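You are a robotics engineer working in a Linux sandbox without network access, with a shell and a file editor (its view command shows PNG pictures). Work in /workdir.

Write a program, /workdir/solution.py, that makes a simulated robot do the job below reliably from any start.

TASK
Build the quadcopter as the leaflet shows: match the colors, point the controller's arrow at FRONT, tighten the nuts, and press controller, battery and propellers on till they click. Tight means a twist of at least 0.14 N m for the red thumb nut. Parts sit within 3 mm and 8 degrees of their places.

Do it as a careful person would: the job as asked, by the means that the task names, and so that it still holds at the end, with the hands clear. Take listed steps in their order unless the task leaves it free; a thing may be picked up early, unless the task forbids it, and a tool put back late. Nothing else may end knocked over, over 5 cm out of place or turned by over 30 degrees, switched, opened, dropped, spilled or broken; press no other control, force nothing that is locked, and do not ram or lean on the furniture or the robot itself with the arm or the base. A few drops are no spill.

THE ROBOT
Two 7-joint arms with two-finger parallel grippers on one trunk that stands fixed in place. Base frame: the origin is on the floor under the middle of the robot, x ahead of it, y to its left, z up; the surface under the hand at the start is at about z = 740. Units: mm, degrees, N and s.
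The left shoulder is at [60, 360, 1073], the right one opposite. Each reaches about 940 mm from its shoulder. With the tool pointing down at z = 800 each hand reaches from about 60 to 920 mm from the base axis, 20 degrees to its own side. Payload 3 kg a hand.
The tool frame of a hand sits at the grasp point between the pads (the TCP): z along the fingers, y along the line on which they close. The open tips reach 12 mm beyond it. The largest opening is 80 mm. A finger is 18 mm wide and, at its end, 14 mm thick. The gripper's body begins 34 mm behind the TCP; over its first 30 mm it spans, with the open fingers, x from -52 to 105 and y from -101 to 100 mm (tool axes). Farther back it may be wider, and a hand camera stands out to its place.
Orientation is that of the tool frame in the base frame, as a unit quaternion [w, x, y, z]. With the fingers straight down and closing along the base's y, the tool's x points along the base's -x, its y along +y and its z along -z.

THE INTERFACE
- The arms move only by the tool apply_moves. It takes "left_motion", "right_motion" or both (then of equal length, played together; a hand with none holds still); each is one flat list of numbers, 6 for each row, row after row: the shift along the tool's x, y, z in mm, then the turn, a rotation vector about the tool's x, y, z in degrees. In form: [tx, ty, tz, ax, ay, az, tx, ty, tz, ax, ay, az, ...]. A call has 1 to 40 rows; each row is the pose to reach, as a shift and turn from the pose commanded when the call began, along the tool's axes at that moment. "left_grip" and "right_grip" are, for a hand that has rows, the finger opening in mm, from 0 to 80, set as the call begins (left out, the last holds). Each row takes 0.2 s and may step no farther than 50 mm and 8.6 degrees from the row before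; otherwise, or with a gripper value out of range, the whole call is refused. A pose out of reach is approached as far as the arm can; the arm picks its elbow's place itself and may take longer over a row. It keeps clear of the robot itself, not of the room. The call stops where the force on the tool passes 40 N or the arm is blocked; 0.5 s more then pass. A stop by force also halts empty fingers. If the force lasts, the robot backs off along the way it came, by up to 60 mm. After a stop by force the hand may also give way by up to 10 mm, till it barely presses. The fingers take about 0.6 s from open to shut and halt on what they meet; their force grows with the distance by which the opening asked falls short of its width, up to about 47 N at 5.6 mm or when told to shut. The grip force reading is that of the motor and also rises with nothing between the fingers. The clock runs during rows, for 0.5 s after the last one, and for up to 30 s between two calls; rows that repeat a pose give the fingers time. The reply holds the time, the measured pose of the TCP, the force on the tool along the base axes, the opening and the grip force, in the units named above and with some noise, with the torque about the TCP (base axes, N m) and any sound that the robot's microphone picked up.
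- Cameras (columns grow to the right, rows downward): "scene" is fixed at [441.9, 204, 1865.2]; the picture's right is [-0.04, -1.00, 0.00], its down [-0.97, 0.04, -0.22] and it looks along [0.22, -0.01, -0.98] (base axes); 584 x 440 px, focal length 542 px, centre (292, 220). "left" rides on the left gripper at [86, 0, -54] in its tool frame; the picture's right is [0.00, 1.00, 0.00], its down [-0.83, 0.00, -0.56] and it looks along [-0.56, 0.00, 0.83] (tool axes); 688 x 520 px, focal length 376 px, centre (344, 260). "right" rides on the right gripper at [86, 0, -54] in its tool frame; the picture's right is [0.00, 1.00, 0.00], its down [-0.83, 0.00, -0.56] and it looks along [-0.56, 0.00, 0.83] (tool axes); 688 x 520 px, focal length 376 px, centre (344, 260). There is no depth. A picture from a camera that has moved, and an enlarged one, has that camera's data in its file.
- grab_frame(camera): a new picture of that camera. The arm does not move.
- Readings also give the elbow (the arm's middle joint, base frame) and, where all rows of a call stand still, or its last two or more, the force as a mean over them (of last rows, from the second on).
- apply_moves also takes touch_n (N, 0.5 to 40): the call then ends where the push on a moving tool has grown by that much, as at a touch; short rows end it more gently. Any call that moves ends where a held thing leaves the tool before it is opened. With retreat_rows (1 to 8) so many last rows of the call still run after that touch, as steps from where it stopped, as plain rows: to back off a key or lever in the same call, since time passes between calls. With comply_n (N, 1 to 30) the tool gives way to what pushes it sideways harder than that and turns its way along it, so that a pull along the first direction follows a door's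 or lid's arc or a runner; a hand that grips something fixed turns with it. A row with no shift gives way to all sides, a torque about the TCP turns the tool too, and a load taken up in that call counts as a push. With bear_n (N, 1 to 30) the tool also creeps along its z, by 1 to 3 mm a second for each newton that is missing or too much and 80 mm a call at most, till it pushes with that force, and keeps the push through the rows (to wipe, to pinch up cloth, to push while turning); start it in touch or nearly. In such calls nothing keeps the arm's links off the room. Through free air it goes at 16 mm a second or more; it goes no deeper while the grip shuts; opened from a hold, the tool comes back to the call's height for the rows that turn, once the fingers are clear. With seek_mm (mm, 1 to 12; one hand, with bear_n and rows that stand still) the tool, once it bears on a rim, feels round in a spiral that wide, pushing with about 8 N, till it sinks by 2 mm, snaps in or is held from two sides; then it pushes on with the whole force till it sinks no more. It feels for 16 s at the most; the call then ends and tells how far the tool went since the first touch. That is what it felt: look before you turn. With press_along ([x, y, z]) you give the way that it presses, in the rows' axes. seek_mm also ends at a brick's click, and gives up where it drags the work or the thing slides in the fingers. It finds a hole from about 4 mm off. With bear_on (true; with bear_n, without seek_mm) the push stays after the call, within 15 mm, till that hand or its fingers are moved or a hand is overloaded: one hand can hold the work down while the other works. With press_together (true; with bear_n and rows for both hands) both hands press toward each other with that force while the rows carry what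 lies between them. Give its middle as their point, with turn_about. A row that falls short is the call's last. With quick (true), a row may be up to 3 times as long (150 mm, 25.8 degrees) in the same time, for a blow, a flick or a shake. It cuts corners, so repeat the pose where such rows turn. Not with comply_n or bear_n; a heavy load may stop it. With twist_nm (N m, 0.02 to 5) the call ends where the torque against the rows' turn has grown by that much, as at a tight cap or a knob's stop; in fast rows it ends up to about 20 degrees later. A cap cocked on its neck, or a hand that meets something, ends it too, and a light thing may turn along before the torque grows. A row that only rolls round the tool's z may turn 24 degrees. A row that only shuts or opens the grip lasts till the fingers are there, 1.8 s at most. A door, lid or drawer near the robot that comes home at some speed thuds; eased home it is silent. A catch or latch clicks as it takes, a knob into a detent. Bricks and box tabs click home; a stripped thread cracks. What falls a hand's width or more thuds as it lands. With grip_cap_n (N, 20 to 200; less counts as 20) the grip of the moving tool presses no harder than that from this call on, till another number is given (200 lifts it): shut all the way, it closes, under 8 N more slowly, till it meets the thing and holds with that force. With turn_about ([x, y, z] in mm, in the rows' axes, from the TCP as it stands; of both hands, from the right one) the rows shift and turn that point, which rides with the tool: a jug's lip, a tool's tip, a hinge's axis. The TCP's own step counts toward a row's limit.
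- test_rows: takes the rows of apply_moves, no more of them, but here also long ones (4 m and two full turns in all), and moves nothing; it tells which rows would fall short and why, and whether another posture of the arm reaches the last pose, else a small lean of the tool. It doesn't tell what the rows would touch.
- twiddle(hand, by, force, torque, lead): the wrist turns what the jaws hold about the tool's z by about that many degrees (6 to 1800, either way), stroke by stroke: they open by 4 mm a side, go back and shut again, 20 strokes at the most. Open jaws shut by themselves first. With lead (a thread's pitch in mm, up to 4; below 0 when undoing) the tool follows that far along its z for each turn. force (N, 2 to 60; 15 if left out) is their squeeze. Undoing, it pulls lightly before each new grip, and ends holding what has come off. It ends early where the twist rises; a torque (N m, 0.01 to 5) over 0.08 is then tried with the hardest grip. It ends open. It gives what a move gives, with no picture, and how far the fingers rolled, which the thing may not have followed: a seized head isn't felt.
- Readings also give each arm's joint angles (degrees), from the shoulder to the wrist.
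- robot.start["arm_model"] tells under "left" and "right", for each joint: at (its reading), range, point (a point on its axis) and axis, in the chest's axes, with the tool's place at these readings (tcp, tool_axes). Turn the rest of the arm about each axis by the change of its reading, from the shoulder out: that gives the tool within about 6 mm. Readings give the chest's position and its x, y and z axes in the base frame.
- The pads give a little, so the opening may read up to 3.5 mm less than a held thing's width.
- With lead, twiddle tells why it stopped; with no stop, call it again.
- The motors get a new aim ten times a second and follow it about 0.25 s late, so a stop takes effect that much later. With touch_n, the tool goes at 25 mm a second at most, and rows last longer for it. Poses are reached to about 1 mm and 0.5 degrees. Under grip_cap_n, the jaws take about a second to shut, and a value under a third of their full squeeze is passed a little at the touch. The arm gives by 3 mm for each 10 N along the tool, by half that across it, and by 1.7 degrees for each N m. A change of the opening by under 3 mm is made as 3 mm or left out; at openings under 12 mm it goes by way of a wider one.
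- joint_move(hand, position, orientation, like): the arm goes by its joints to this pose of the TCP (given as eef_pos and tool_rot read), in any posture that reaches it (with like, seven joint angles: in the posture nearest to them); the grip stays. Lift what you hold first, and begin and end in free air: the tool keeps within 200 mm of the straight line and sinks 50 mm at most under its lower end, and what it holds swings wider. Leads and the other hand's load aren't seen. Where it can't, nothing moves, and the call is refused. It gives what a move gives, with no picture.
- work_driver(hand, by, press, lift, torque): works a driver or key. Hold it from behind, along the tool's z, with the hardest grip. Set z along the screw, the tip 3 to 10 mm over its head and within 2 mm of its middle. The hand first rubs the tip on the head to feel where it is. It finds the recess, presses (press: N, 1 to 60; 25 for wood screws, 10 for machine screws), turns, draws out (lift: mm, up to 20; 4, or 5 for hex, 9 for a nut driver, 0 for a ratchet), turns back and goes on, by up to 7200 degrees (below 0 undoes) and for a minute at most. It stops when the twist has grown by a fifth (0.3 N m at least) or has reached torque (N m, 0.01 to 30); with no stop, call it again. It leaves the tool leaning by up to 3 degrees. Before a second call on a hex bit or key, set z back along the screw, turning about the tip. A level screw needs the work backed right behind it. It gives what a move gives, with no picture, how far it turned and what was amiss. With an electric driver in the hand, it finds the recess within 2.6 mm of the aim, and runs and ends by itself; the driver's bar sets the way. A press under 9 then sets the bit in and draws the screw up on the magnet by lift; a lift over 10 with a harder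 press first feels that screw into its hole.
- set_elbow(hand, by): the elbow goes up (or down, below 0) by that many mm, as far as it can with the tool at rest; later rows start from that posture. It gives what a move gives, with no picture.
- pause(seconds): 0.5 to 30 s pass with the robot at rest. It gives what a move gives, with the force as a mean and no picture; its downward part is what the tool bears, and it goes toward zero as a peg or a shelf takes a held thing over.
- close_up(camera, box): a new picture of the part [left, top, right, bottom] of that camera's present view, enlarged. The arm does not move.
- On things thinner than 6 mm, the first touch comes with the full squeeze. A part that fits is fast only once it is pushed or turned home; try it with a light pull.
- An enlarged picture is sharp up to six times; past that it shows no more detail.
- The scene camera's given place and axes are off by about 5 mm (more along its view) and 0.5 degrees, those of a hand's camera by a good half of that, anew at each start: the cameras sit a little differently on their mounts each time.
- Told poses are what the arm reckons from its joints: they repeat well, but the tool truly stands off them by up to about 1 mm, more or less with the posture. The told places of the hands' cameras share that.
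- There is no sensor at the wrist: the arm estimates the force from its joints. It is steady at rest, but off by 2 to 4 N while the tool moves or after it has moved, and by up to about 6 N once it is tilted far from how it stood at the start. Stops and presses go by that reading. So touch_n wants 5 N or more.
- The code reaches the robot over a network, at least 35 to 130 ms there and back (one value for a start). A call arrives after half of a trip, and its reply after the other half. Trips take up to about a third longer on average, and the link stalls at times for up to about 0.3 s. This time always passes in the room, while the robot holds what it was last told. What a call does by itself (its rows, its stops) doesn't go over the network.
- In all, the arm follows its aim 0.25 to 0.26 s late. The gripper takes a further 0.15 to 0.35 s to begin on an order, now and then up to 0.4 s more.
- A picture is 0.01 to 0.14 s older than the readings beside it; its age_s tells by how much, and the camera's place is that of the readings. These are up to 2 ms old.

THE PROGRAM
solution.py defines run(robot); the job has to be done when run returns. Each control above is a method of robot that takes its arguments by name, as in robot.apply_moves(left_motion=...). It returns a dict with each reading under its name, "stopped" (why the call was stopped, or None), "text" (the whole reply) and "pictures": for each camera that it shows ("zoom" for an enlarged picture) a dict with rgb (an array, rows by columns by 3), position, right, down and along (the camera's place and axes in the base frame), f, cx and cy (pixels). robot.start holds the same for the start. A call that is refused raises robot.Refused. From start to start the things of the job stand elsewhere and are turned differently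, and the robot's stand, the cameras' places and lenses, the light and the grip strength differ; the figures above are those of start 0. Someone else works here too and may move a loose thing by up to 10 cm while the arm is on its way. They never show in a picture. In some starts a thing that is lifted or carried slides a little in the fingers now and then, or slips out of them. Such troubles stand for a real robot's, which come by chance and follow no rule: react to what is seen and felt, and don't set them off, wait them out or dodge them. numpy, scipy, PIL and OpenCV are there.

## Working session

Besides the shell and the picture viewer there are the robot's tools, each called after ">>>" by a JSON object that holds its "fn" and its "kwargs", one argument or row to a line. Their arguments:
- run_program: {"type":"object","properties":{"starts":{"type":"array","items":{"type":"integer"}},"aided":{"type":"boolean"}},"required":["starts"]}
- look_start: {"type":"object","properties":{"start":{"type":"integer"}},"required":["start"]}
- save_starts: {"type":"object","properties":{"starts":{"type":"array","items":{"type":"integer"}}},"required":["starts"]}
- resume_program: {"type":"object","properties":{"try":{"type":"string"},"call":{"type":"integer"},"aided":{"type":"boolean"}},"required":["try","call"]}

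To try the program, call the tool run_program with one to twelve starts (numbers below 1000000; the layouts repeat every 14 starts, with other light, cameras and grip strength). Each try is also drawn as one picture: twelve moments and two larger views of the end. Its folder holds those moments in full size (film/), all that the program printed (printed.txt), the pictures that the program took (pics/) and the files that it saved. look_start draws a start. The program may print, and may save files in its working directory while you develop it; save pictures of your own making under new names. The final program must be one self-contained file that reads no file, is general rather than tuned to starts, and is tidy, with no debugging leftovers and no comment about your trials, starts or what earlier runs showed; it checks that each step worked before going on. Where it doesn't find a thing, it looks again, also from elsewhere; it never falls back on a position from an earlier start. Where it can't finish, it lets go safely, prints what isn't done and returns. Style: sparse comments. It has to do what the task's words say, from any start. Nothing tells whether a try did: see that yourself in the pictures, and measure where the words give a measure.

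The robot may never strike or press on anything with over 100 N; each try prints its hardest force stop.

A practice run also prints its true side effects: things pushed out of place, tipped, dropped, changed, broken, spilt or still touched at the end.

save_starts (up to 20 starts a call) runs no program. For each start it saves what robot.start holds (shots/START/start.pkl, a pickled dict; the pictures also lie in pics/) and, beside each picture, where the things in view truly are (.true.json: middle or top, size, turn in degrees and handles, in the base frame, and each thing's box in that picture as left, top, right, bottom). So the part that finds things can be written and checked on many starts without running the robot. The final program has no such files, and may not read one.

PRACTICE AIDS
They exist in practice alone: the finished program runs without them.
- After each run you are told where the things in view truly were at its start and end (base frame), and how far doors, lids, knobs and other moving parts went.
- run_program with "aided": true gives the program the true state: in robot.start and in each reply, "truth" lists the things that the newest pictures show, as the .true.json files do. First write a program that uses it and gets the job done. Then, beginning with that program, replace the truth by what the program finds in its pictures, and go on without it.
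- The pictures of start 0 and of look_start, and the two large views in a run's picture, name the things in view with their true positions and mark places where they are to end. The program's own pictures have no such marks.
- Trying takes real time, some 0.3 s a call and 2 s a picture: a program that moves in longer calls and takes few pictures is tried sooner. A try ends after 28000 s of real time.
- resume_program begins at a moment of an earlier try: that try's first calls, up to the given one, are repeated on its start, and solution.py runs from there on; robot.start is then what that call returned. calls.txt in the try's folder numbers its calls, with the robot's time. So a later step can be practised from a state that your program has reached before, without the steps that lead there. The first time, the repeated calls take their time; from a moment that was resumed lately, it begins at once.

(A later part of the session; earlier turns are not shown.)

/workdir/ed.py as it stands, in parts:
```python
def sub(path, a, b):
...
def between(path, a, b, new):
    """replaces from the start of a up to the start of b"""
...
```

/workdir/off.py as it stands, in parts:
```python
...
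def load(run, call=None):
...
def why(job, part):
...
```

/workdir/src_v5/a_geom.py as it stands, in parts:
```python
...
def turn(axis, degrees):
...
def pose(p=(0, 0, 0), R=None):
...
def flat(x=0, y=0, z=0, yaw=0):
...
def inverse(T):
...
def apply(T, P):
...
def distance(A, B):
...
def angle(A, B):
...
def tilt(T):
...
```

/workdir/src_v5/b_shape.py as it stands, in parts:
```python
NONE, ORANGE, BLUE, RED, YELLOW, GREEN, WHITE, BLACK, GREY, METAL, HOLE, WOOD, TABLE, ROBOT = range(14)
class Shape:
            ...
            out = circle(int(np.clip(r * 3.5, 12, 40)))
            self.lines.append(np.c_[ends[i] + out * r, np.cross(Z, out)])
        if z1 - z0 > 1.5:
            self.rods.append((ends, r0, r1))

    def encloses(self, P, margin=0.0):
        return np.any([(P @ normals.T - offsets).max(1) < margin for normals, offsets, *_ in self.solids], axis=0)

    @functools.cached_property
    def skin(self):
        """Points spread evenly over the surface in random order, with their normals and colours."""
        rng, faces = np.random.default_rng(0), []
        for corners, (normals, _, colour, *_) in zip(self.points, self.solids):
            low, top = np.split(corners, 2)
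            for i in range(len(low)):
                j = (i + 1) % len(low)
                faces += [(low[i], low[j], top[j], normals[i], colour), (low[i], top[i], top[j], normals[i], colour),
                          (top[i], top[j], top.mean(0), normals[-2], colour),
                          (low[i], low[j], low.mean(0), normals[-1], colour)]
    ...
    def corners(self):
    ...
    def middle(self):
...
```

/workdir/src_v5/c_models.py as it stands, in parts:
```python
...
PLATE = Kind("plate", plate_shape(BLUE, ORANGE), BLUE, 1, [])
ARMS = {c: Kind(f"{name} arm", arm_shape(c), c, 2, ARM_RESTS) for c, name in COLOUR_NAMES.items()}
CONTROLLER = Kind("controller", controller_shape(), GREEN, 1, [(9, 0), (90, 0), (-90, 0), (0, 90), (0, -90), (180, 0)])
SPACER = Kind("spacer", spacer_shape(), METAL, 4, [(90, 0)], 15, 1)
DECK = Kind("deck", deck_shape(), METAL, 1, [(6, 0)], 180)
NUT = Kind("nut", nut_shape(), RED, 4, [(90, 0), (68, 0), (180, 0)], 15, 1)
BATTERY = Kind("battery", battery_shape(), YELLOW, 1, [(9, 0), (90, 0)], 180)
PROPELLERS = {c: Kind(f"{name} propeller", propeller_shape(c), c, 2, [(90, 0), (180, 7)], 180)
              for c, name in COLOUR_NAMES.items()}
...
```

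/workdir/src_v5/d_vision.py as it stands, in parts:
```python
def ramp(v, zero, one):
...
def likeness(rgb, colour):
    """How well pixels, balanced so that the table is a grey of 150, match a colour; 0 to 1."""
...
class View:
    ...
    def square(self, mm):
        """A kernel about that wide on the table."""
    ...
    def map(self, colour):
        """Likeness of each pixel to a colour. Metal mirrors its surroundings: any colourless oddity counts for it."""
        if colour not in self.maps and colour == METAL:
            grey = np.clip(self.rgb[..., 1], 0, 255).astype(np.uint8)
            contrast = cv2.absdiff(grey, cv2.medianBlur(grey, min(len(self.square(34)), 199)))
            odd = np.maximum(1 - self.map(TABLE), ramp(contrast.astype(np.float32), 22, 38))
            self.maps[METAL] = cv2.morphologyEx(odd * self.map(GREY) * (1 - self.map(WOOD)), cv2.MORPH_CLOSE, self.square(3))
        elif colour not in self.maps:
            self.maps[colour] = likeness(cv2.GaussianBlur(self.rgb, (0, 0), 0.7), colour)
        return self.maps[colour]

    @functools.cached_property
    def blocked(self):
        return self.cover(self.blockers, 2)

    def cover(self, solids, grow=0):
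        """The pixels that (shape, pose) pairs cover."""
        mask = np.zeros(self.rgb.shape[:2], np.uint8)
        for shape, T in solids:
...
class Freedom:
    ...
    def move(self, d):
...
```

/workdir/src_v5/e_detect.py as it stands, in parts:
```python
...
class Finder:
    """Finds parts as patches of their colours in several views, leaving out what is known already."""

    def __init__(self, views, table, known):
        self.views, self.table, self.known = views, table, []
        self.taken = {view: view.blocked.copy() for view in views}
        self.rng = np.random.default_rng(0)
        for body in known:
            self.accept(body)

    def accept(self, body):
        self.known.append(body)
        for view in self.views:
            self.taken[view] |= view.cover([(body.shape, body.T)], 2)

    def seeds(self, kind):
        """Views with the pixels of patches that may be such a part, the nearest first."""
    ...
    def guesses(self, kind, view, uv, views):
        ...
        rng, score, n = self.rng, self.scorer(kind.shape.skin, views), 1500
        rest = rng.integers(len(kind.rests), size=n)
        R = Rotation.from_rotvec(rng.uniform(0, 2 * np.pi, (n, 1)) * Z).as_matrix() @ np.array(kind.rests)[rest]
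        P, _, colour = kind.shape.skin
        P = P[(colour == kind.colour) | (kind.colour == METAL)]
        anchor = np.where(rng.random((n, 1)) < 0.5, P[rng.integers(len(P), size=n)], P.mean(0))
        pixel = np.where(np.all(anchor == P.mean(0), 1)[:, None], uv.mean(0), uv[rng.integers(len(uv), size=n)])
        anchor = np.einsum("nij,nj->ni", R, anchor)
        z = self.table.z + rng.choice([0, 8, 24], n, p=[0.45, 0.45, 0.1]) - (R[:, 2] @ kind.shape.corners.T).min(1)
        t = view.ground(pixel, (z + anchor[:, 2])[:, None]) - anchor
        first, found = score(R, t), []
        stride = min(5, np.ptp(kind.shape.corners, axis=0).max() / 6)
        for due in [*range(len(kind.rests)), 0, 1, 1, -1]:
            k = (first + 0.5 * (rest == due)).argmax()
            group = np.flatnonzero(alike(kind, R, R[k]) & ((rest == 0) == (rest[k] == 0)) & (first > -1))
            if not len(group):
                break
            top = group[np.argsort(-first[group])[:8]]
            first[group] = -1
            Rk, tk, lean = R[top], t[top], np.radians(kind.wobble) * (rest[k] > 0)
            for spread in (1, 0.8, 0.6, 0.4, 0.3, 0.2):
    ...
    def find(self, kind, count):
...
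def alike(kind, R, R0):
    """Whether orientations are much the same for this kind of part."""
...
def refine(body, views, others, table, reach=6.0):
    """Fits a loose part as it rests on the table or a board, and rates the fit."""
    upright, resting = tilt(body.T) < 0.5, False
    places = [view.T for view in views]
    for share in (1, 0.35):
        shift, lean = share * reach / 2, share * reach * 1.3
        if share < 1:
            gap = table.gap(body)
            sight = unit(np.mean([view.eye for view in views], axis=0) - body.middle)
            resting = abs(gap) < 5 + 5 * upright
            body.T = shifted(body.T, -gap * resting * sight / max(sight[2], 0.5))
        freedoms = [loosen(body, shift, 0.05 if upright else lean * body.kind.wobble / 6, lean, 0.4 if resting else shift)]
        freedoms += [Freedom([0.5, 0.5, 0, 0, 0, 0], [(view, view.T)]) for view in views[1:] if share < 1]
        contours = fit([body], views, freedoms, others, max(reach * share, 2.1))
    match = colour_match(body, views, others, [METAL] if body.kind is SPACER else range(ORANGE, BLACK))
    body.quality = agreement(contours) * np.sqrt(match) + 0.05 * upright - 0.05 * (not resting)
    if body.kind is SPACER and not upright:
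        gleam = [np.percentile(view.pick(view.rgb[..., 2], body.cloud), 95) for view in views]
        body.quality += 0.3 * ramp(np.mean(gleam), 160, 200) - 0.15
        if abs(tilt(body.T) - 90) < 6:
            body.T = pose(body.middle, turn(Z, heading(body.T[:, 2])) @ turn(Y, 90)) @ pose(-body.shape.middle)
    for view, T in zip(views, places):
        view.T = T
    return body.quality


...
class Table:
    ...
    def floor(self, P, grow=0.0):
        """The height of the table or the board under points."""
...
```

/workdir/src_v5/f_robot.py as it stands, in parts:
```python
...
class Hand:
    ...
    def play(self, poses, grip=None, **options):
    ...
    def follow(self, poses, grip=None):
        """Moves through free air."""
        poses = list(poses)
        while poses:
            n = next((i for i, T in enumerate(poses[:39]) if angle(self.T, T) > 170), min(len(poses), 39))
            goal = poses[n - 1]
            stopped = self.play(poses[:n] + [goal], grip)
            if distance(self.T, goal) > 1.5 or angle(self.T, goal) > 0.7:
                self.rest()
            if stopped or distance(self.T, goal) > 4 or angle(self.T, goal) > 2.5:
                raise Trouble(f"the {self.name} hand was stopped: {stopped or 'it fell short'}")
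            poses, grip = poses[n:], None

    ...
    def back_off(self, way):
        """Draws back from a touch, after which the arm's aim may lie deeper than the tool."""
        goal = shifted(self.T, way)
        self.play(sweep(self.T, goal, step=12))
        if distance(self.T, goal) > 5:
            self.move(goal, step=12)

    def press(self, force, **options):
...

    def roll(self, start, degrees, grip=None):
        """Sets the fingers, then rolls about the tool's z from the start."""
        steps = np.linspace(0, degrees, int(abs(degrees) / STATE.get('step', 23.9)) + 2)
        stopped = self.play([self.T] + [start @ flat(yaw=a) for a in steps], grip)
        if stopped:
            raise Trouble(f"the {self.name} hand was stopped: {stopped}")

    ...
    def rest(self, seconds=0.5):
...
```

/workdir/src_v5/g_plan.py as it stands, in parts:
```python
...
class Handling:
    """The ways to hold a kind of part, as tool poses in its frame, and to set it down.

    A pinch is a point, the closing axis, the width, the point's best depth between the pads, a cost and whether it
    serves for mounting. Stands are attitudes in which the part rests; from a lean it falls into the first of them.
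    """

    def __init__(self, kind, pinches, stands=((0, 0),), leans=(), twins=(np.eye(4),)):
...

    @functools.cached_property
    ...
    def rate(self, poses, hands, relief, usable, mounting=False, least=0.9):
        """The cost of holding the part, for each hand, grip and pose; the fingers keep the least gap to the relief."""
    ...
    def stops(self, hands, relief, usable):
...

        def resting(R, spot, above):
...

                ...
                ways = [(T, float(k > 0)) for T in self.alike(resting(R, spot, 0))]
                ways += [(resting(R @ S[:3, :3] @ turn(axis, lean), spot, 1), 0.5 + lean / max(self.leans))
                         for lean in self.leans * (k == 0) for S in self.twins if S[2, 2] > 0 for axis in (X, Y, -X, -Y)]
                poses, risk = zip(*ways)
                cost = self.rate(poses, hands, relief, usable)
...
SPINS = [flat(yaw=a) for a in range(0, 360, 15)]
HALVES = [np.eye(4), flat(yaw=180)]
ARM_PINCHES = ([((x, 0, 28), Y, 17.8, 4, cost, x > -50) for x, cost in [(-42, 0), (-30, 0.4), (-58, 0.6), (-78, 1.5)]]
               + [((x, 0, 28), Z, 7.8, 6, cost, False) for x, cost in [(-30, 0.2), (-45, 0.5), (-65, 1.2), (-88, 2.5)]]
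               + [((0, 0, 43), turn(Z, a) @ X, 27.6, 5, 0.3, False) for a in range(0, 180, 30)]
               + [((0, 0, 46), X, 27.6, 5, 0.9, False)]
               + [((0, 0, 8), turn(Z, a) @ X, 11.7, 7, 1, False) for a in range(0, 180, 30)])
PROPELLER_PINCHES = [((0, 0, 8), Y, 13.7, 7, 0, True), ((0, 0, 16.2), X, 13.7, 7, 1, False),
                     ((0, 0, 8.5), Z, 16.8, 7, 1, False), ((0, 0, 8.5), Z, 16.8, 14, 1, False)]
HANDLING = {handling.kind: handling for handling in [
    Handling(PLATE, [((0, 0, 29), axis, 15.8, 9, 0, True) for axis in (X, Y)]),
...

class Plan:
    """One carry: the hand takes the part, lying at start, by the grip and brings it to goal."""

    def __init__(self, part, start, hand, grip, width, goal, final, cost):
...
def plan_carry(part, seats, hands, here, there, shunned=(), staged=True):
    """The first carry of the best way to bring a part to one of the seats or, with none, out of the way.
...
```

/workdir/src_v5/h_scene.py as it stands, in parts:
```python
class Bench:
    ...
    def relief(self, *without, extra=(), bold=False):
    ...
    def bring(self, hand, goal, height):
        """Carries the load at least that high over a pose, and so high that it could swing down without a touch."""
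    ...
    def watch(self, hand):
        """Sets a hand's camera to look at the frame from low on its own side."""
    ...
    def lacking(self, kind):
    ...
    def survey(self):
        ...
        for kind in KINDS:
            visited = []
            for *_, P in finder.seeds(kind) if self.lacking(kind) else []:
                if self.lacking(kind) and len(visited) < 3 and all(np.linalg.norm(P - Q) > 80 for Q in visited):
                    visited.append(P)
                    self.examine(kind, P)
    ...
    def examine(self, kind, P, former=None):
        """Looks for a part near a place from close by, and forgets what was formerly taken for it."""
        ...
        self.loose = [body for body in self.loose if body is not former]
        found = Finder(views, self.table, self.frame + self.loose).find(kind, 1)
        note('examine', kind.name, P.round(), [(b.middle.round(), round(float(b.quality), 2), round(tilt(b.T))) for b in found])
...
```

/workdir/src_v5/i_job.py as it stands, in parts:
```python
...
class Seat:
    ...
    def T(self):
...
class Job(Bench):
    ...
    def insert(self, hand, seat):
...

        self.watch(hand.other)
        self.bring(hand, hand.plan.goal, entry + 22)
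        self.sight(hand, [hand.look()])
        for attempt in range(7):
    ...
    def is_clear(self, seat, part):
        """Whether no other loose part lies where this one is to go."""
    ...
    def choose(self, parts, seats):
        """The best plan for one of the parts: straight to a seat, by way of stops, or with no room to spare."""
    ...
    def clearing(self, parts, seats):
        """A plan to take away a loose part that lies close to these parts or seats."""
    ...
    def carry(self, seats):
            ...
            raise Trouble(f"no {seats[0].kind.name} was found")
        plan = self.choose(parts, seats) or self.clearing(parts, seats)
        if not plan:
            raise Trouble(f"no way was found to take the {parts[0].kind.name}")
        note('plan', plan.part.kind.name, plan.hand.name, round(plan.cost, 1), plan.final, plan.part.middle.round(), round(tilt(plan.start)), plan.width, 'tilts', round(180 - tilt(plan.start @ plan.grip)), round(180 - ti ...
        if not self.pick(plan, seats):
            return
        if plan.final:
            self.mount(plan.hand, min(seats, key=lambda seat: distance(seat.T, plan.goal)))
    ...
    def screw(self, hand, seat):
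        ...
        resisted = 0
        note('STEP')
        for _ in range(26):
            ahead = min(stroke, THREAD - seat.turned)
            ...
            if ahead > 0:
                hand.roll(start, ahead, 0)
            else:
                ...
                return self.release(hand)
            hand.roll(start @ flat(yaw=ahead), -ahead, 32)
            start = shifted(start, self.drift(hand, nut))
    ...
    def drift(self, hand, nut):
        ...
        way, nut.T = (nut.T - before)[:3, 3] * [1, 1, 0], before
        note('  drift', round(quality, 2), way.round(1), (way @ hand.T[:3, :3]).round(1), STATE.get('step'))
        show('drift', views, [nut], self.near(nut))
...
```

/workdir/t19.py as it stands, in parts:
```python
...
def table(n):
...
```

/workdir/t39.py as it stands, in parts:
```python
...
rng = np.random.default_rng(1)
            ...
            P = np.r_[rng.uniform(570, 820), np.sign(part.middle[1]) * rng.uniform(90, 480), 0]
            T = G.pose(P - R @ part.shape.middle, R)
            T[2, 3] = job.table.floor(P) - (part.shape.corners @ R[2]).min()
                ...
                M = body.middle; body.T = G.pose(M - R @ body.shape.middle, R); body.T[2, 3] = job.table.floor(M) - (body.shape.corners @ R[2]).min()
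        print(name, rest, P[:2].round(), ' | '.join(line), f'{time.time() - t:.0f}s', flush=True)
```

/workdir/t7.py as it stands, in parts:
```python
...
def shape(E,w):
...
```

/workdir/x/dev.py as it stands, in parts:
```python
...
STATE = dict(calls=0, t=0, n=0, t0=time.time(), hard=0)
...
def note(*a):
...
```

```bash
cd /workdir && python3 - <<'E'
from ed import *
sub('g', """    serves for mounting. Stands are attitudes in which the part rests; from a lean it falls into the first of them.""",
 """    serves for mounting. Stands are attitudes in which the part rests; from a lean about x or y it falls into the first.""")
sub('g', """                ways += [(resting(R @ S[:3, :3] @ turn(axis, lean), spot, 1), 0.5 + lean / max(self.leans))
                         for lean in self.leans * (k == 0) for S in self.twins if S[2, 2] > 0 for axis in (X, Y, -X, -Y)]
""", """                ways += [(resting(R @ S[:3, :3] @ turn(sign * axis, lean), spot, 1), 0.9 + lean / 50)
                         for axis, lean in self.leans * (k == 0) for S in self.twins if S[2, 2] > 0 for sign in (1, -1)]
""")
between('g', "HANDLING = {handling.kind", "\n\nclass Plan", '''CONTROLLER_PINCHES = ([((0, 0, z), axis, 39.4, 7, cost, not cost) for z, cost in [(7.5, 0), (3, 1)] for axis in (X, Y)]
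                      + [((0, 0, 6), Z, 11.8, 3, 0, False)])
HANDLING = {handling.kind: handling for handling in [
    Handling(PLATE, [((0, 0, 29), axis, 15.8, 9, 0, True) for axis in (X, Y)]),
    *(Handling(kind, ARM_PINCHES, [(0, -14.4), (97, -4), (-97, -4)]) for kind in ARMS.values()),
    Handling(CONTROLLER, CONTROLLER_PINCHES, [(0, 0), (90, 0), (0, 90)], [(X, 25), (Y, 25)]),
    Handling(SPACER, [((0, 0, 15), Y, 12.9, 7, 0, True), ((0, 0, 10), Y, 12.9, 7, 0.4, True),
                      ((0, 0, 10), Z, 19.6, 7, 1, False), ((0, 0, 10), Z, 19.6, 14, 1, False)],
             [(0, 0), (90, 0)], [(Y, 9)], SPINS + [S @ pose((0, 0, 19.9), turn(X, 180)) for S in SPINS]),
    Handling(DECK, [((0, 0, 8), Y, 40.6, 9, 0, True)], twins=HALVES),
    Handling(NUT, [((0, 0, 15), Y, 21.5, 8, 0, True), ((0, 0, 11.5), Y, 21.5, 8, 2, False), ((0, 0, 10), Z, 19.8, 5, 1, False)],
             [(0, 0), (90, 0), (112, 0)], [(Y, 15)], SPINS),
    Handling(BATTERY, [((0, 0, 17), Y, 33.6, 6, 0, True), ((0, 0, 11.5), X, 69.5, 6, 1, False),
                       ((0, 0, 11.5), Z, 22.9, 3, 0, False)], [(0, 0), (90, 0)], [(X, 25), (Y, 25)], HALVES),
    *(Handling(kind, PROPELLER_PINCHES, [(0, 0), (90, 0)], [(X, 15), (X, 30), (Y, 20), (Y, 65)], HALVES)
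      for kind in PROPELLERS.values())]}
''')
E
(N=4 python3 t39.py runs/028_start80 587 nut 180,0 90,0 > o1.txt 2>&1; N=3 python3 t39.py runs/028_start80 587 battery 90,0 0,90 >> o1.txt 2>&1 ) &  (N=4 python3 t39.py runs/028_start80 587 blue_propeller 180,7 > o2.txt 2>&1; N=3 python3 t39.py runs/028_start80 265 controller 180,0 90,0 -90,0 0,90 >> o2.txt 2>&1); wait; cat o1.txt o2.txt
```

```text
nut 180,0 [ 808. -146.]  r18 w22 23>45 t112 |  r10 w22 15>8 t90 |  r6 w22 45>30 t15 |  r0 w22 0>0 t0 59s
nut 180,0 [ 604. -247.]  r18 w22 23>45 t112 |  r10 w22 15>8 t90 |  r6 w22 45>30 t15 |  r0 w22 0>0 t0 59s
nut 180,0 [ 691. -472.]  r18 w22 22>45 t112 |  r10 w22 15>8 t90 |  r6 w22 45>30 t15 |  r0 w22 0>0 t0 61s
nut 180,0 [ 610. -468.]  r18 w22 22>45 t112 |  r10 w22 15>8 t90 |  r6 w22 45>30 t15 |  r0 w22 0>0 t0 63s
nut 90,0 [ 599. -333.]  r11 w20 7>7 t90 |  r6 w22 45>30 t15 |  r0 w22 0>0 t0 41s
nut 90,0 [ 618. -403.]  r7 w22 22>52 t15 |  r0 w22 0>0 t0 20s
nut 90,0 [ 590. -424.]  r6 w22 22>52 t15 |  r0 w22 0>0 t0 20s
nut 90,0 [ 608. -278.]  r12 w20 15>0 t90 |  r6 w22 45>30 t15 |  r0 w22 0>0 t0 40s
battery 90,0 [ 808. -146.]  r11 w70 7>58 t25 |  r0 w34 0>0 t0 6s
battery 90,0 [ 610. -468.]  r6 w70 37>28 t25 |  r0 w34 0>0 t0 5s
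battery 90,0 [ 618. -403.]  r7 w70 22>43 t25 |  r0 w34 0>0 t0 5s
battery 0,90 [ 590. -424.]  r5 w34 30>35 t25 |  r0 w34 0>0 t0 5s
battery 0,90 [ 608. -278.]  r5 w34 30>35 t25 |  r0 w34 0>0 t0 5s
battery 0,90 [ 706. -167.]  r6 w34 30>35 t25 |  r0 w34 0>0 t0 5s
blue propeller 180,7 [ 808. -146.] NONE 15s
blue propeller 180,7 [ 604. -247.] nut r8 w22 21>45 t112 |  r19 w14 31>77 t65 |  r1 w14 0>0 t0 48s
blue propeller 180,7 [ 610. -468.]  r11 w14 31>77 t65 |  r1 w14 0>0 t0 7s
blue propeller 180,7 [ 599. -333.] batter r3 w34 0>0 t0 |  r19 w14 31>77 t65 |  r1 w14 0>0 t0 34s
controller 180,0 [808. 146.] NONE 11s
controller 180,0 [648. 255.] NONE 11s
controller 180,0 [636. 383.] spacer l3 w13 8>7 t0 | NONE 43s
controller 90,0 [691. 472.]  l5 w39 30>35 t25 |  l0 w39 0>0 t0 6s
controller 90,0 [610. 468.]  l5 w39 30>35 t25 |  l0 w39 0>0 t0 6s
controller 90,0 [599. 333.]  l5 w39 30>35 t25 |  l0 w39 0>0 t0 6s
controller -90,0 [723. 448.]  l6 w39 22>43 t25 |  l0 w39 0>0 t0 6s
controller -90,0 [702. 269.]  l5 w39 37>28 t25 |  l0 w39 0>0 t0 6s
controller -90,0 [730. 423.]  l5 w39 30>35 t25 |  l0 w39 0>0 t0 6s
controller 0,90 [608. 278.]  l6 w39 37>27 t25 |  l0 w39 0>0 t0 6s
controller 0,90 [738. 448.]  l6 w39 22>42 t25 |  l0 w39 0>0 t0 6s
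controller 0,90 [664. 214.]  l5 w39 37>27 t25 |  l0 w39 0>0 t0 6s
```

```bash
cd /workdir && cat > t40.py <<'E'
import off, sys, numpy as np
g = off.g; globals().update({k:v for k,v in g.items() if not k.startswith('__')})
job = off.load('runs/028_start80', 265)
part = next(b for b in job.loose if b.kind is CONTROLLER)
print(part.T[:3, 3])
part.T = pose((691, 472, job.table.floor(np.array([691., 472, 0])) + 11.9), turn(Z, 20) @ turn(X, 180))
off.why(job, part)
H = HANDLING[part.kind]; G, width, effort, _, firm = H.grips
here = job.relief(part, bold=True); there = job.relief(part)
take = H.rate(H.alike(part.T), job.hands, here, firm | True, least=0)
ok = np.isfinite(take).any((0, 2))
ang = 180 - np.degrees(np.arccos(-G[:, 2, 2]))
print('take angles', np.unique(ang[ok].round()))
stops = list(H.stops(job.hands, there, ok | firm))
put = np.array([s[2] for s in stops]).min((0, 1)); print('put angles', np.unique(ang[np.isfinite(put)].round()))
both = ok & np.isfinite(put); print(np.unique(ang[both].round()))
seats = job.steps[1]
print(job.is_clear(seats[0], part), seats[0].done)
p = plan_carry(part, [seats[0].T], job.hands, here, there); print(p.cost)
E
python3 t40.py
```

```text
[693.15 174.08 747.18]
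   w39.4 n672 reach 368 (best 63) jaw 164 palm 300 r&j 114 r&p 236 all 105; best jaw in reach 7.9
take angles [ 0.  7.  8. 15. 22. 23. 30. 37. 38. 45. 52.]
put angles [ 38.  45.  52.  53.  60.  68.  75.  82.  83.  90.  97.  98. 105. 112. 113. 120. 127. 128. 135. 142. 143. 150. 157. 158. 165. 172. 173. 180.]
[]
True False
inf
```

```bash
cd /workdir && python3 - <<'E'
from ed import *
sub('g', "CONTROLLER_PINCHES, [(0, 0), (90, 0), (0, 90)]", "CONTROLLER_PINCHES, [(0, 0), (90, 0), (0, 90), (102, 0)]")
sub('./t39.py', "            T = G.pose(P - R", "            if __import__('os').environ.get('NEAR'): P = job.plate.T[:3, 3] * [1, 1, 0] + rng.uniform(55, 170) * G.turn(G.Z, np.sign(part.middle[1]) * rng.uniform(20, 160)) @ G.X\n            T = G.pose(P - R")
sub('./t39.py', "print(name, rest, P[:2].round(),", "print(name, rest, P[:2].round(), G.apply(G.inverse(job.plate.T), P)[:2].round(),")
E
export NEAR=1; (N=8 python3 t39.py runs/028_start80 587 nut 0,0 90,0 > o1.txt 2>&1; N=8 python3 t39.py runs/028_start80 587 battery 0,0 >> o1.txt 2>&1 ) &  (N=8 python3 t39.py runs/028_start80 587 blue_propeller 0,0 90,0 > o2.txt 2>&1; N=8 python3 t39.py runs/028_start80 326 spacer 0,0 90,0 >> o2.txt 2>&1; N=2 NEAR= python3 t39.py runs/028_start80 265 controller 180,0 >> o2.txt 2>&1); wait; cat o1.txt o2.txt
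```

```text
nut 0,0 [ 762. -164.] [  74. -148.]  r0 w22 0>0 t0 1s
nut 0,0 [797. -65.] [108. -48.]  r2 w22 8>7 t0 0s
nut 0,0 [ 757. -147.] [  68. -130.]  r0 w22 7>7 t0 0s
nut 0,0 [622. -48.] [-68. -32.]  r13 w22 38>37 t0 |  r0 w22 0>0 t0 22s
nut 0,0 [ 650. -156.] [ -39. -141.]  r0 w22 0>0 t0 0s
nut 0,0 [784. -69.] [ 94. -52.] NONE 1s
nut 0,0 [ 790. -125.] [ 101. -108.]  r0 w22 0>0 t0 0s
nut 0,0 [ 700. -173.] [  12. -157.]  r0 w22 0>0 t0 0s
nut 90,0 [ 667. -119.] [ -22. -103.]  r12 w22 17>8 t90 |  r6 w22 45>30 t15 |  r0 w22 0>0 t0 39s
nut 90,0 [ 732. -106.] [ 43. -89.] NONE 1s
nut 90,0 [ 789. -155.] [ 100. -137.]  r11 w20 7>8 t90 |  r6 w22 45>30 t15 |  r0 w22 0>0 t0 40s
nut 90,0 [ 623. -144.] [ -66. -129.]  r11 w20 7>7 t90 |  r6 w22 45>30 t15 |  r0 w22 0>0 t0 40s
nut 90,0 [ 703. -148.] [  15. -132.]  r8 w22 45>30 t15 |  r0 w22 0>0 t0 20s
nut 90,0 [ 701. -114.] [ 12. -97.]  r11 w22 0>0 t90 |  r6 w22 45>30 t15 |  r0 w22 0>0 t0 39s
nut 90,0 [728. -96.] [ 38. -80.]  r23 w22 20>0 t90 |  r6 w22 45>30 t15 |  r0 w22 0>0 t0 40s
nut 90,0 [ 689. -152.] [   1. -136.]  r11 w20 0>0 t90 |  r6 w22 45>30 t15 |  r0 w22 0>0 t0 41s
battery 0,0 [ 762. -164.] [  74. -148.]  r3 w34 8>7 t0 1s
battery 0,0 [797. -65.] [108. -48.] NONE 0s
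battery 0,0 [ 650. -156.] [ -39. -141.]  r4 w70 0>0 t0 |  r0 w34 0>0 t0 6s
battery 0,0 [ 667. -119.] [ -22. -103.]  r8 w70 37>37 t0 |  r0 w34 0>0 t0 5s
battery 0,0 [ 703. -148.] [  15. -132.]  r1 w34 0>0 t0 0s
battery 0,0 [ 701. -114.] [ 12. -97.]  l13 w34 45>45 t0 |  l0 w34 0>0 t0 5s
battery 0,0 [ 689. -152.] [   1. -136.]  r0 w34 0>0 t0 0s
battery 0,0 [ 682. -152.] [  -6. -136.]  r1 w34 0>0 t0 0s
blue propeller 0,0 [ 762. -164.] [  74. -148.]  r5 w14 0>0 t0 |  r1 w14 0>0 t0 9s
blue propeller 0,0 [797. -65.] [108. -48.] NONE 0s
blue propeller 0,0 [ 650. -156.] [ -39. -141.]  r5 w14 0>0 t0 |  r1 w14 0>0 t0 7s
blue propeller 0,0 [784. -69.] [ 94. -52.] NONE 0s
blue propeller 0,0 [ 790. -125.] [ 101. -108.]  r6 w14 0>0 t0 |  r1 w14 0>0 t0 7s
blue propeller 0,0 [ 667. -119.] [ -22. -103.]  r7 w14 37>37 t0 |  r1 w14 0>0 t0 7s
blue propeller 0,0 [ 703. -148.] [  15. -132.]  r3 w14 0>0 t0 0s
blue propeller 0,0 [ 682. -152.] [  -6. -136.]  r3 w14 0>0 t0 0s
blue propeller 90,0 [ 773. -162.] [  84. -145.]  r14 w14 0>0 t90 |  r8 w14 15>45 t30 |  r1 w14 0>0 t0 14s
blue propeller 90,0 [836. -78.] [147. -60.] NONE 0s
blue propeller 90,0 [820. -75.] [130. -57.]  r10 w14 15>45 t30 |  r1 w14 0>0 t0 7s
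blue propeller 90,0 [ 679. -161.] [  -9. -145.]  r8 w14 22>38 t30 |  r1 w14 0>0 t0 7s
blue propeller 90,0 [ 666. -148.] [ -22. -132.]  r15 w14 0>0 t90 |  r8 w14 15>45 t30 |  r1 w14 0>0 t0 14s
blue propeller 90,0 [839. -82.] [150. -64.]  r9 w14 15>45 t30 |  r1 w14 0>0 t0 7s
blue propeller 90,0 [706. -96.] [ 17. -79.] NONE 0s
blue propeller 90,0 [ 744. -148.] [  55. -131.]  r8 w14 15>45 t30 |  r1 w14 0>0 t0 7s
spacer 0,0 [763. 130.] [ 74. 144.]  l1 w13 0>0 t0 1s
spacer 0,0 [798.  31.] [110.  45.]  l3 w13 8>7 t0 0s
spacer 0,0 [757. 112.] [ 69. 126.]  l1 w13 7>7 t0 1s
spacer 0,0 [623.  13.] [-65.  27.]  l8 w13 8>7 t0 24s
spacer 0,0 [650. 122.] [-38. 135.]  l1 w13 0>0 t0 1s
spacer 0,0 [784.  35.] [96. 49.]  l8 w13 8>7 t0 22s
spacer 0,0 [791.  90.] [102. 104.]  l2 w13 0>0 t0 0s
spacer 0,0 [667.  84.] [-21.  98.]  l2 w13 8>7 t0 1s
spacer 90,0 [732.  71.] [44. 85.]  l17 w13 15>15 t90 |  l10 w13 30>51 t9 |  l1 w13 0>0 t0 41s
spacer 90,0 [638.  67.] [-50.  81.]  l23 w13 9>7 t90 |  l10 w13 30>51 t9 |  l1 w13 0>0 t0 41s
spacer 90,0 [789. 120.] [101. 134.]  l20 w13 9>7 t90 |  l10 w13 30>51 t9 |  l1 w13 0>0 t0 71s
spacer 90,0 [623. 109.] [-65. 123.]  l16 w20 15>0 t90 |  l10 w13 30>51 t9 |  l1 w13 0>0 t0 42s
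spacer 90,0 [704. 113.] [ 16. 127.]  l16 w13 8>7 t90 |  l10 w13 30>51 t9 |  l1 w13 0>0 t0 42s
spacer 90,0 [702.  79.] [14. 93.]  l16 w13 0>0 t90 |  l10 w13 30>51 t9 |  l1 w13 0>0 t0 45s
spacer 90,0 [728.  62.] [40. 75.]  l23 w20 25>0 t90 |  l10 w13 30>51 t9 |  l1 w13 0>0 t0 54s
spacer 90,0 [596.  92.] [-93. 106.]  r16 w20 15>0 t90 |  r10 w13 30>51 t9 |  r1 w13 0>0 t0 44s
controller 180,0 [808. 146.] [117. 161.] NONE 16s
controller 180,0 [648. 255.] [-43. 270.]  l18 w39 45>33 t102 |  l6 w39 50>27 t25 |  l0 w39 0>0 t0 23s
```

```bash
cd /workdir && free -m; cat /sys/fs/cgroup/memory.max 2>/dev/null; grep -h "END mem" runs/028*/dev.txt; sed -n 135,256p src/d_vision.py; cat build.py; sed -n 1,20p src/a_geom.py
```

```text
               total        used        free      shared  buff/cache   available
Mem:            3984         374        3445          13         422        3610
Swap:              0           0           0
[1047 1692s 4510 c160] END mem 435
[1265 2033s 5260 c187] END mem 435
[1540 2587s 5581 c259] END mem 425
[1154 1856s 4493 c216] END mem 408
[1174 1941s 4757 c263] END mem 427
[756 1286s 1852 c280] END mem 432
[1309 2214s 5149 c319] END mem 428
[1106 1803s 4878 c174] END mem 428
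        sides = cast(view.eye, view.rays(np.r_[uv[i] - gap * normal, uv[i] + gap * normal]), solids)[1].reshape(2, -1)
        keep = (sides != ROBOT).all(0)
        self.index, self.normal, along, sides = i[keep], normal[keep], along[keep], sides[:, keep]
        self.P, self.uv = P[self.index], uv[self.index]
        self.count = len(self.P)
        if not self.count:
            return
        half = int(np.clip(reach * self.scale, 3, 70))
        self.offsets = np.arange(-half, half + 1.0)
        steps = np.arange(-half - 4, half + 5)[None, :, None, None]
        spread = np.array([-1, 0, 1])[None, None, :, None] * max(1.0, 0.4 * self.scale)
        profile = view.sample(self.uv[:, None, None] + steps * self.normal[:, None, None]
                              + spread * along[:, None, None]).mean(2)
        self.slope = np.linalg.norm(ndimage.gaussian_filter1d(profile, 1.0, axis=1, order=1), axis=2)[:, 4:-4]
        self.score = self.slope / (self.slope + 5)
        same = sides[0] == sides[1]
        for colour in range(ORANGE, GREY):
            for side in (0, 1):
                k = np.flatnonzero(sides[side] == colour)
                if len(k):
                    like = likeness(profile[k], colour)
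                    near, far = (like[:, 1:-7], like[:, 7:-1])[::1 - 2 * side]
                    vague = same[k] | (colour >= WHITE) & np.isin(sides[1 - side, k], (NONE, GREY, METAL, HOLE))
                    self.score[k] *= 0.2 + 0.8 * near * np.where(vague[:, None], 1, 1 - far)
        self.weight = np.where(same, 0.25, 1.0)

    def jacobian(self, frame):
        """Pixels along each normal for each mm and degree of a twist in frame."""
        R = self.view.T[:3, :3]
        c = (self.P - self.view.eye) @ R
        pull = np.c_[self.normal, -(self.normal * c[:, :2]).sum(1) / c[:, 2]] * self.view.f / c[:, 2:] @ R.T
        axes = frame[:3, :3]
        return np.c_[pull @ axes, np.radians(np.cross(self.P - frame[:3, 3], pull)) @ axes]

    def match(self, expected, width):
        """Offset and strength of the best edge near the expected offsets."""
        g = self.slope
        peak = np.zeros_like(g, bool)
        peak[:, 1:-1] = (g[:, 1:-1] >= g[:, :-2]) & (g[:, 1:-1] > g[:, 2:])
        near = np.exp(-0.5 * ((self.offsets - expected[:, None]) / width) ** 2)
        k = np.clip((self.score * peak * near).argmax(1), 1, g.shape[1] - 2)
        i = np.arange(self.count)
        a, b, c = g[i, k - 1], g[i, k], g[i, k + 1]
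        fine = np.clip(0.5 * (a - c) / np.minimum(a - 2 * b + c, -1e-6), -0.5, 0.5)
        return self.offsets[k] + fine, self.score[i, k] * peak[i, k]


class Freedom:
    """One unknown twist with its prior spread, shared by (body or view, frame) pairs."""

    def __init__(self, sigma, members):
        self.sigma, self.members, self.total = np.maximum(sigma, 1e-3), members, np.zeros(6)

    def move(self, d):
        self.total += d
        for thing, frame in self.members:
            thing.T = frame @ twist(d) @ inverse(frame) @ thing.T

    def jacobian(self, contour):
        J = np.zeros((contour.count, 6))
        for thing, frame in self.members:
            if thing is contour.body or thing is contour.view:
                J += contour.jacobian(frame) * (1 if thing is contour.body else -1)
        return J


def search(contours, jacobians, sigma, start, rng):
    """The twist under which the most edge evidence lines up, by shrinking random search."""
    tables = [ndimage.maximum_filter1d(c.score, 2 * int(0.3 * c.scale + 0.5) + 1, axis=1) * c.weight[:, None]
              for c in contours]
    best = np.zeros((1, len(sigma)))
    for spread in (1.0, 0.5, 0.25, 0.12, 0.06):
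        D = np.r_[best, best[rng.integers(len(best), size=700)] + rng.normal(size=(700, len(sigma))) * sigma * spread]
        total = np.zeros(len(D))
        for c, J, table in zip(contours, jacobians, tables):
            i = np.arange(0, c.count, 1 + c.count // 400)
            k = np.clip(np.rint(D @ J[i].T - c.offsets[0]), 0, table.shape[1] - 1).astype(int)
            blurred = ndimage.gaussian_filter1d(table[i], max(0.3, spread * c.scale), axis=1)
            blurred[:, [0, -1]] = 0
            total += blurred[np.arange(len(i)), k].sum(1) * c.count / len(i)
        total *= 1 - 0.004 * (((D + start) / sigma) ** 2).sum(1)
        best = D[np.argsort(-total)[:12]]
    return best[0]


def fit(bodies, views, freedoms, others=(), reach=4.0):
    """Moves the freedoms till the bodies' edges lie on the pictures' edges; gives the contours with their agreement."""
    rng = np.random.default_rng(0)
    sigma = np.concatenate([f.sigma for f in freedoms])
    scene = list(bodies) + list(others)
    for span in [r for r in (reach, reach / 2.5) if r > 2] + [1.5, 1.0]:
        contours = [c for c in (Contour(b, v, scene, span) for b in bodies for v in views) if c.count]
        if not contours:
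            break
        jacobians = [np.hstack([f.jacobian(c) for f in freedoms]) for c in contours]
        start = np.concatenate([f.total for f in freedoms])
        d = np.zeros(len(sigma))
        if span > 2:
            d = search(contours, jacobians, sigma * span / reach, start * span / reach, rng)
        for _ in range(5):
            H, rhs = np.diag(sigma ** -2.0), -(start + d) / sigma ** 2
            for c, J in zip(contours, jacobians):
                noise = max(0.6, 0.15 * c.scale)
                offset, strength = c.match(J @ d, noise * (3 + span))
                c.error = offset - J @ d
                c.trust = c.weight * strength / (1 + (c.error / (noise * (0.5 + span / 2))) ** 2) ** 2
                c.agree = ramp(strength, 0.12, 0.35) * (np.abs(c.error) < 2.2 * noise)
                w = c.trust / (2 * noise) ** 2
                H += J.T @ (J * w[:, None])
                rhs += J.T @ (c.error * w)
            d += np.linalg.solve(H, rhs)
        for freedom, part in zip(freedoms, d.reshape(-1, 6)):
            freedom.move(part)
    return contours


def agreement(contours, body=None, view=None):
    """The share of the edge points that the pictures confirm."""
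    chosen = [c for c in contours if body in (None, c.body) and view in (None, c.view)]
    return sum(c.agree @ c.weight for c in chosen) / (sum(c.weight.sum() for c in chosen) + 3)


"""python3 build.py [extra.py ...]: concatenates src (+ extras) into solution.py; without extras, dev lines (note/show) are stripped"""
import glob,sys,re
parts=[open(f).read().strip('\n') for f in sorted(glob.glob('/workdir/src/*.py'))+sys.argv[1:]]
s='\n\n\n'.join(parts)+'\n'
if not sys.argv[1:]: s=re.sub(r'(?m)^ *(note|show)\(.*\n','',s)
open('/workdir/solution.py','w').write(s)
import contextlib
import functools
import itertools

import cv2
import numpy as np
from scipy import ndimage
from scipy.spatial.transform import Rotation

X, Y, Z = np.eye(3)


def unit(v):
    v = np.asarray(v, float)
    return v / np.maximum(np.linalg.norm(v, axis=-1, keepdims=True), 1e-9)


def turn(axis, degrees):
    return Rotation.from_rotvec(unit(axis) * np.radians(degrees)).as_matrix()
```

```bash
cd /workdir && python3 - <<'E'
from ed import *
# maps stored compactly
between('d', '''        if colour not in self.maps and colour == METAL:''', '''
    @functools.cached_property
    def blocked''', '''        if colour not in self.maps:
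            if colour == METAL:
                grey = np.clip(self.rgb[..., 1], 0, 255).astype(np.uint8)
                contrast = cv2.absdiff(grey, cv2.medianBlur(grey, min(len(self.square(34)), 199)))
                odd = np.maximum(1 - self.map(TABLE), ramp(contrast.astype(np.float32), 22, 38))
                like = cv2.morphologyEx(odd * self.map(GREY) * (1 - self.map(WOOD)), cv2.MORPH_CLOSE, self.square(3))
            else:
                like = likeness(cv2.GaussianBlur(self.rgb, (0, 0), 0.7), colour)
            self.maps[colour] = np.rint(255 * like).astype(np.uint8)
        return self.maps[colour] / np.float32(255)
''')
# finder: parts on top of others
sub('e', '''    """Finds parts as patches of their colours in several views, leaving out what is known already."""

    def __init__(self, views, table, known):
        self.views, self.table, self.known = views, table, []
''', '''    """Finds parts as patches of their colours in several views, leaving out what is known already.

    Given a colour, it also searches on top of the known bodies that have none of it.
    """

    def __init__(self, views, table, known, colour=METAL):
        self.views, self.table, self.known, self.colour = views, table, [], colour
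''')
sub('e', '''        for view in self.views:
            self.taken[view] |= view.cover([(body.shape, body.T)], 2)
''', '''        if self.colour == METAL or self.colour in body.shape.skin[2]:
            for view in self.views:
                self.taken[view] |= view.cover([(body.shape, body.T)], 2)
''')
sub('e', '''        z = self.table.z + rng.choice([0, 8, 24], n, p=[0.45, 0.45, 0.1]) - (R[:, 2] @ kind.shape.corners.T).min(1)
''', '''        z = self.table.z + rng.choice([0, 8, 24], n, p=[0.45, 0.45, 0.1])
        if view.cover([(body.shape, body.T) for body in self.known])[uv[:, 1], uv[:, 0]].mean() > 0.4:
            z[::2] = self.table.z + rng.choice([32, 45, 56, 68, 78], n // 2)
        z -= (R[:, 2] @ kind.shape.corners.T).min(1)
''')
sub('e', "resting = abs(gap) < 5 + 5 * upright", "resting = gap < 5 + 5 * upright")
# scene
sub('h', '''            visited = []
            for *_, P in finder.seeds(kind) if self.lacking(kind) else []:
                if self.lacking(kind) and len(visited) < 3 and all(np.linalg.norm(P - Q) > 80 for Q in visited):
''', '''            places = [P for *_, P in finder.seeds(kind)] if self.lacking(kind) else []
            visited = []
            for P in [self.plate.middle + 20 * Z] * bool(self.built) + places:
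                if self.lacking(kind) and len(visited) < 4 and all(np.linalg.norm(P - Q) > 80 for Q in visited):
''')
sub('h', "found = Finder(views, self.table, self.frame + self.loose).find(kind, 1)", "found = Finder(views, self.table, self.frame + self.loose, kind.colour).find(kind, 1)")
# robot
sub('f', '''            if distance(self.T, goal) > 1.5 or angle(self.T, goal) > 0.7:
                self.rest()
''', '''            if distance(self.T, goal) > 1.5 or angle(self.T, goal) > 0.7:
                self.rest()
            if not stopped and 3 < distance(self.T, goal) < 15:  # a long way magnifies small errors in the aim
                stopped = self.play([goal] * 2)
''')
sub('f', '''        if distance(self.T, goal) > 5:
            self.move(goal, step=12)
''', '''        if distance(self.T, goal) > 0.3 * np.linalg.norm(way):
            self.move(goal, step=12)
''')
sub('f', '''    def roll(self, start, degrees, grip=None):
        """Sets the fingers, then rolls about the tool's z from the start."""
        steps = np.linspace(0, degrees, int(abs(degrees) / STATE.get('step', 23.9)) + 2)
''', '''    def roll(self, start, degrees, grip, step):
        """Sets the fingers, then rolls about the tool's z from the start."""
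        steps = np.linspace(0, degrees, int(abs(degrees) / step) + 2)
''')
sub('i', "hand.roll(start, ahead, 0)", "hand.roll(start, ahead, 0, 11.9)")
sub('i', "hand.roll(start @ flat(yaw=ahead), -ahead, 32)", "hand.roll(start @ flat(yaw=ahead), -ahead, 32, 23.9)")
sub('i', "        note('STEP')\n", "")
sub('i', ", STATE.get('step'))", ")")
sub('i', '''        self.watch(hand.other)
        self.bring(hand, hand.plan.goal, entry + 22)
''', '''        if (hand.T - self.plate.T)[1, 3] * hand.side < -90:  # out of the way of the hand that is to watch
            self.bring(hand, hand.plan.goal, entry + 22)
        self.watch(hand.other)
        self.bring(hand, hand.plan.goal, entry + 22)
''')
sub('i', '''        plan = self.choose(parts, seats) or self.clearing(parts, seats)
        if not plan:
''', '''        plan = self.choose(parts, seats)
        for part in parts:
            if (not plan or tilt(plan.start) > 150) and not part.examined:
                return self.examine(part.kind, part.middle, part)
        plan = plan or self.clearing(parts, seats)
        if not plan:
''')
E
cat t13.py; grep -n "def tilt" -A3 src/a_geom.py
```

```text
import dev,sv,time,sys,pickle
g=dev.load();globals().update(g)
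from mont import mont
g['DEBUG']=int(sys.argv[1])
def draw(v,bodies):
    im=sv.bgr(v.rgb*0.9)
    for b in bodies:
        c=Contour(b,v,bodies,1)
        for u in c.uv if c.count else []: im[int(round(u[1])),int(round(u[0]))]=(255,0,255)
    return im
a=[]
for n in map(int,sys.argv[2:]):
    t0=time.time();V,tb=sv.setup(g,n); F=Finder(V,tb,[]); T=sv.truth(n); out=[]
    for k in KINDS:
        f=F.find(k,k.count)
        s=''
        for b in f:
            t=min(T,key=lambda t:np.linalg.norm(t['centre']-b.middle)); e=np.linalg.norm(t['centre']-b.middle)
            s+=f" {b.quality:.2f}/"+(f"{e:.0f}/{tilt(b.T)-t['tilt']:.0f}" if e<15 else f"?{tilt(b.T):.0f}")
        out.append(k.name[:8]+s+(' MISSING' if len(f)<k.count else ''))
    print(n,round(time.time()-t0),' | '.join(out),flush=True)
    a+=[draw(V[i],F.known+tb.boards) for i in (2,8)]
mont(a,'v/a.png',2,1.3)
67:def tilt(T):
68-    return float(np.degrees(np.arccos(np.clip(T[2, 2], -1, 1))))
69-
70-
```

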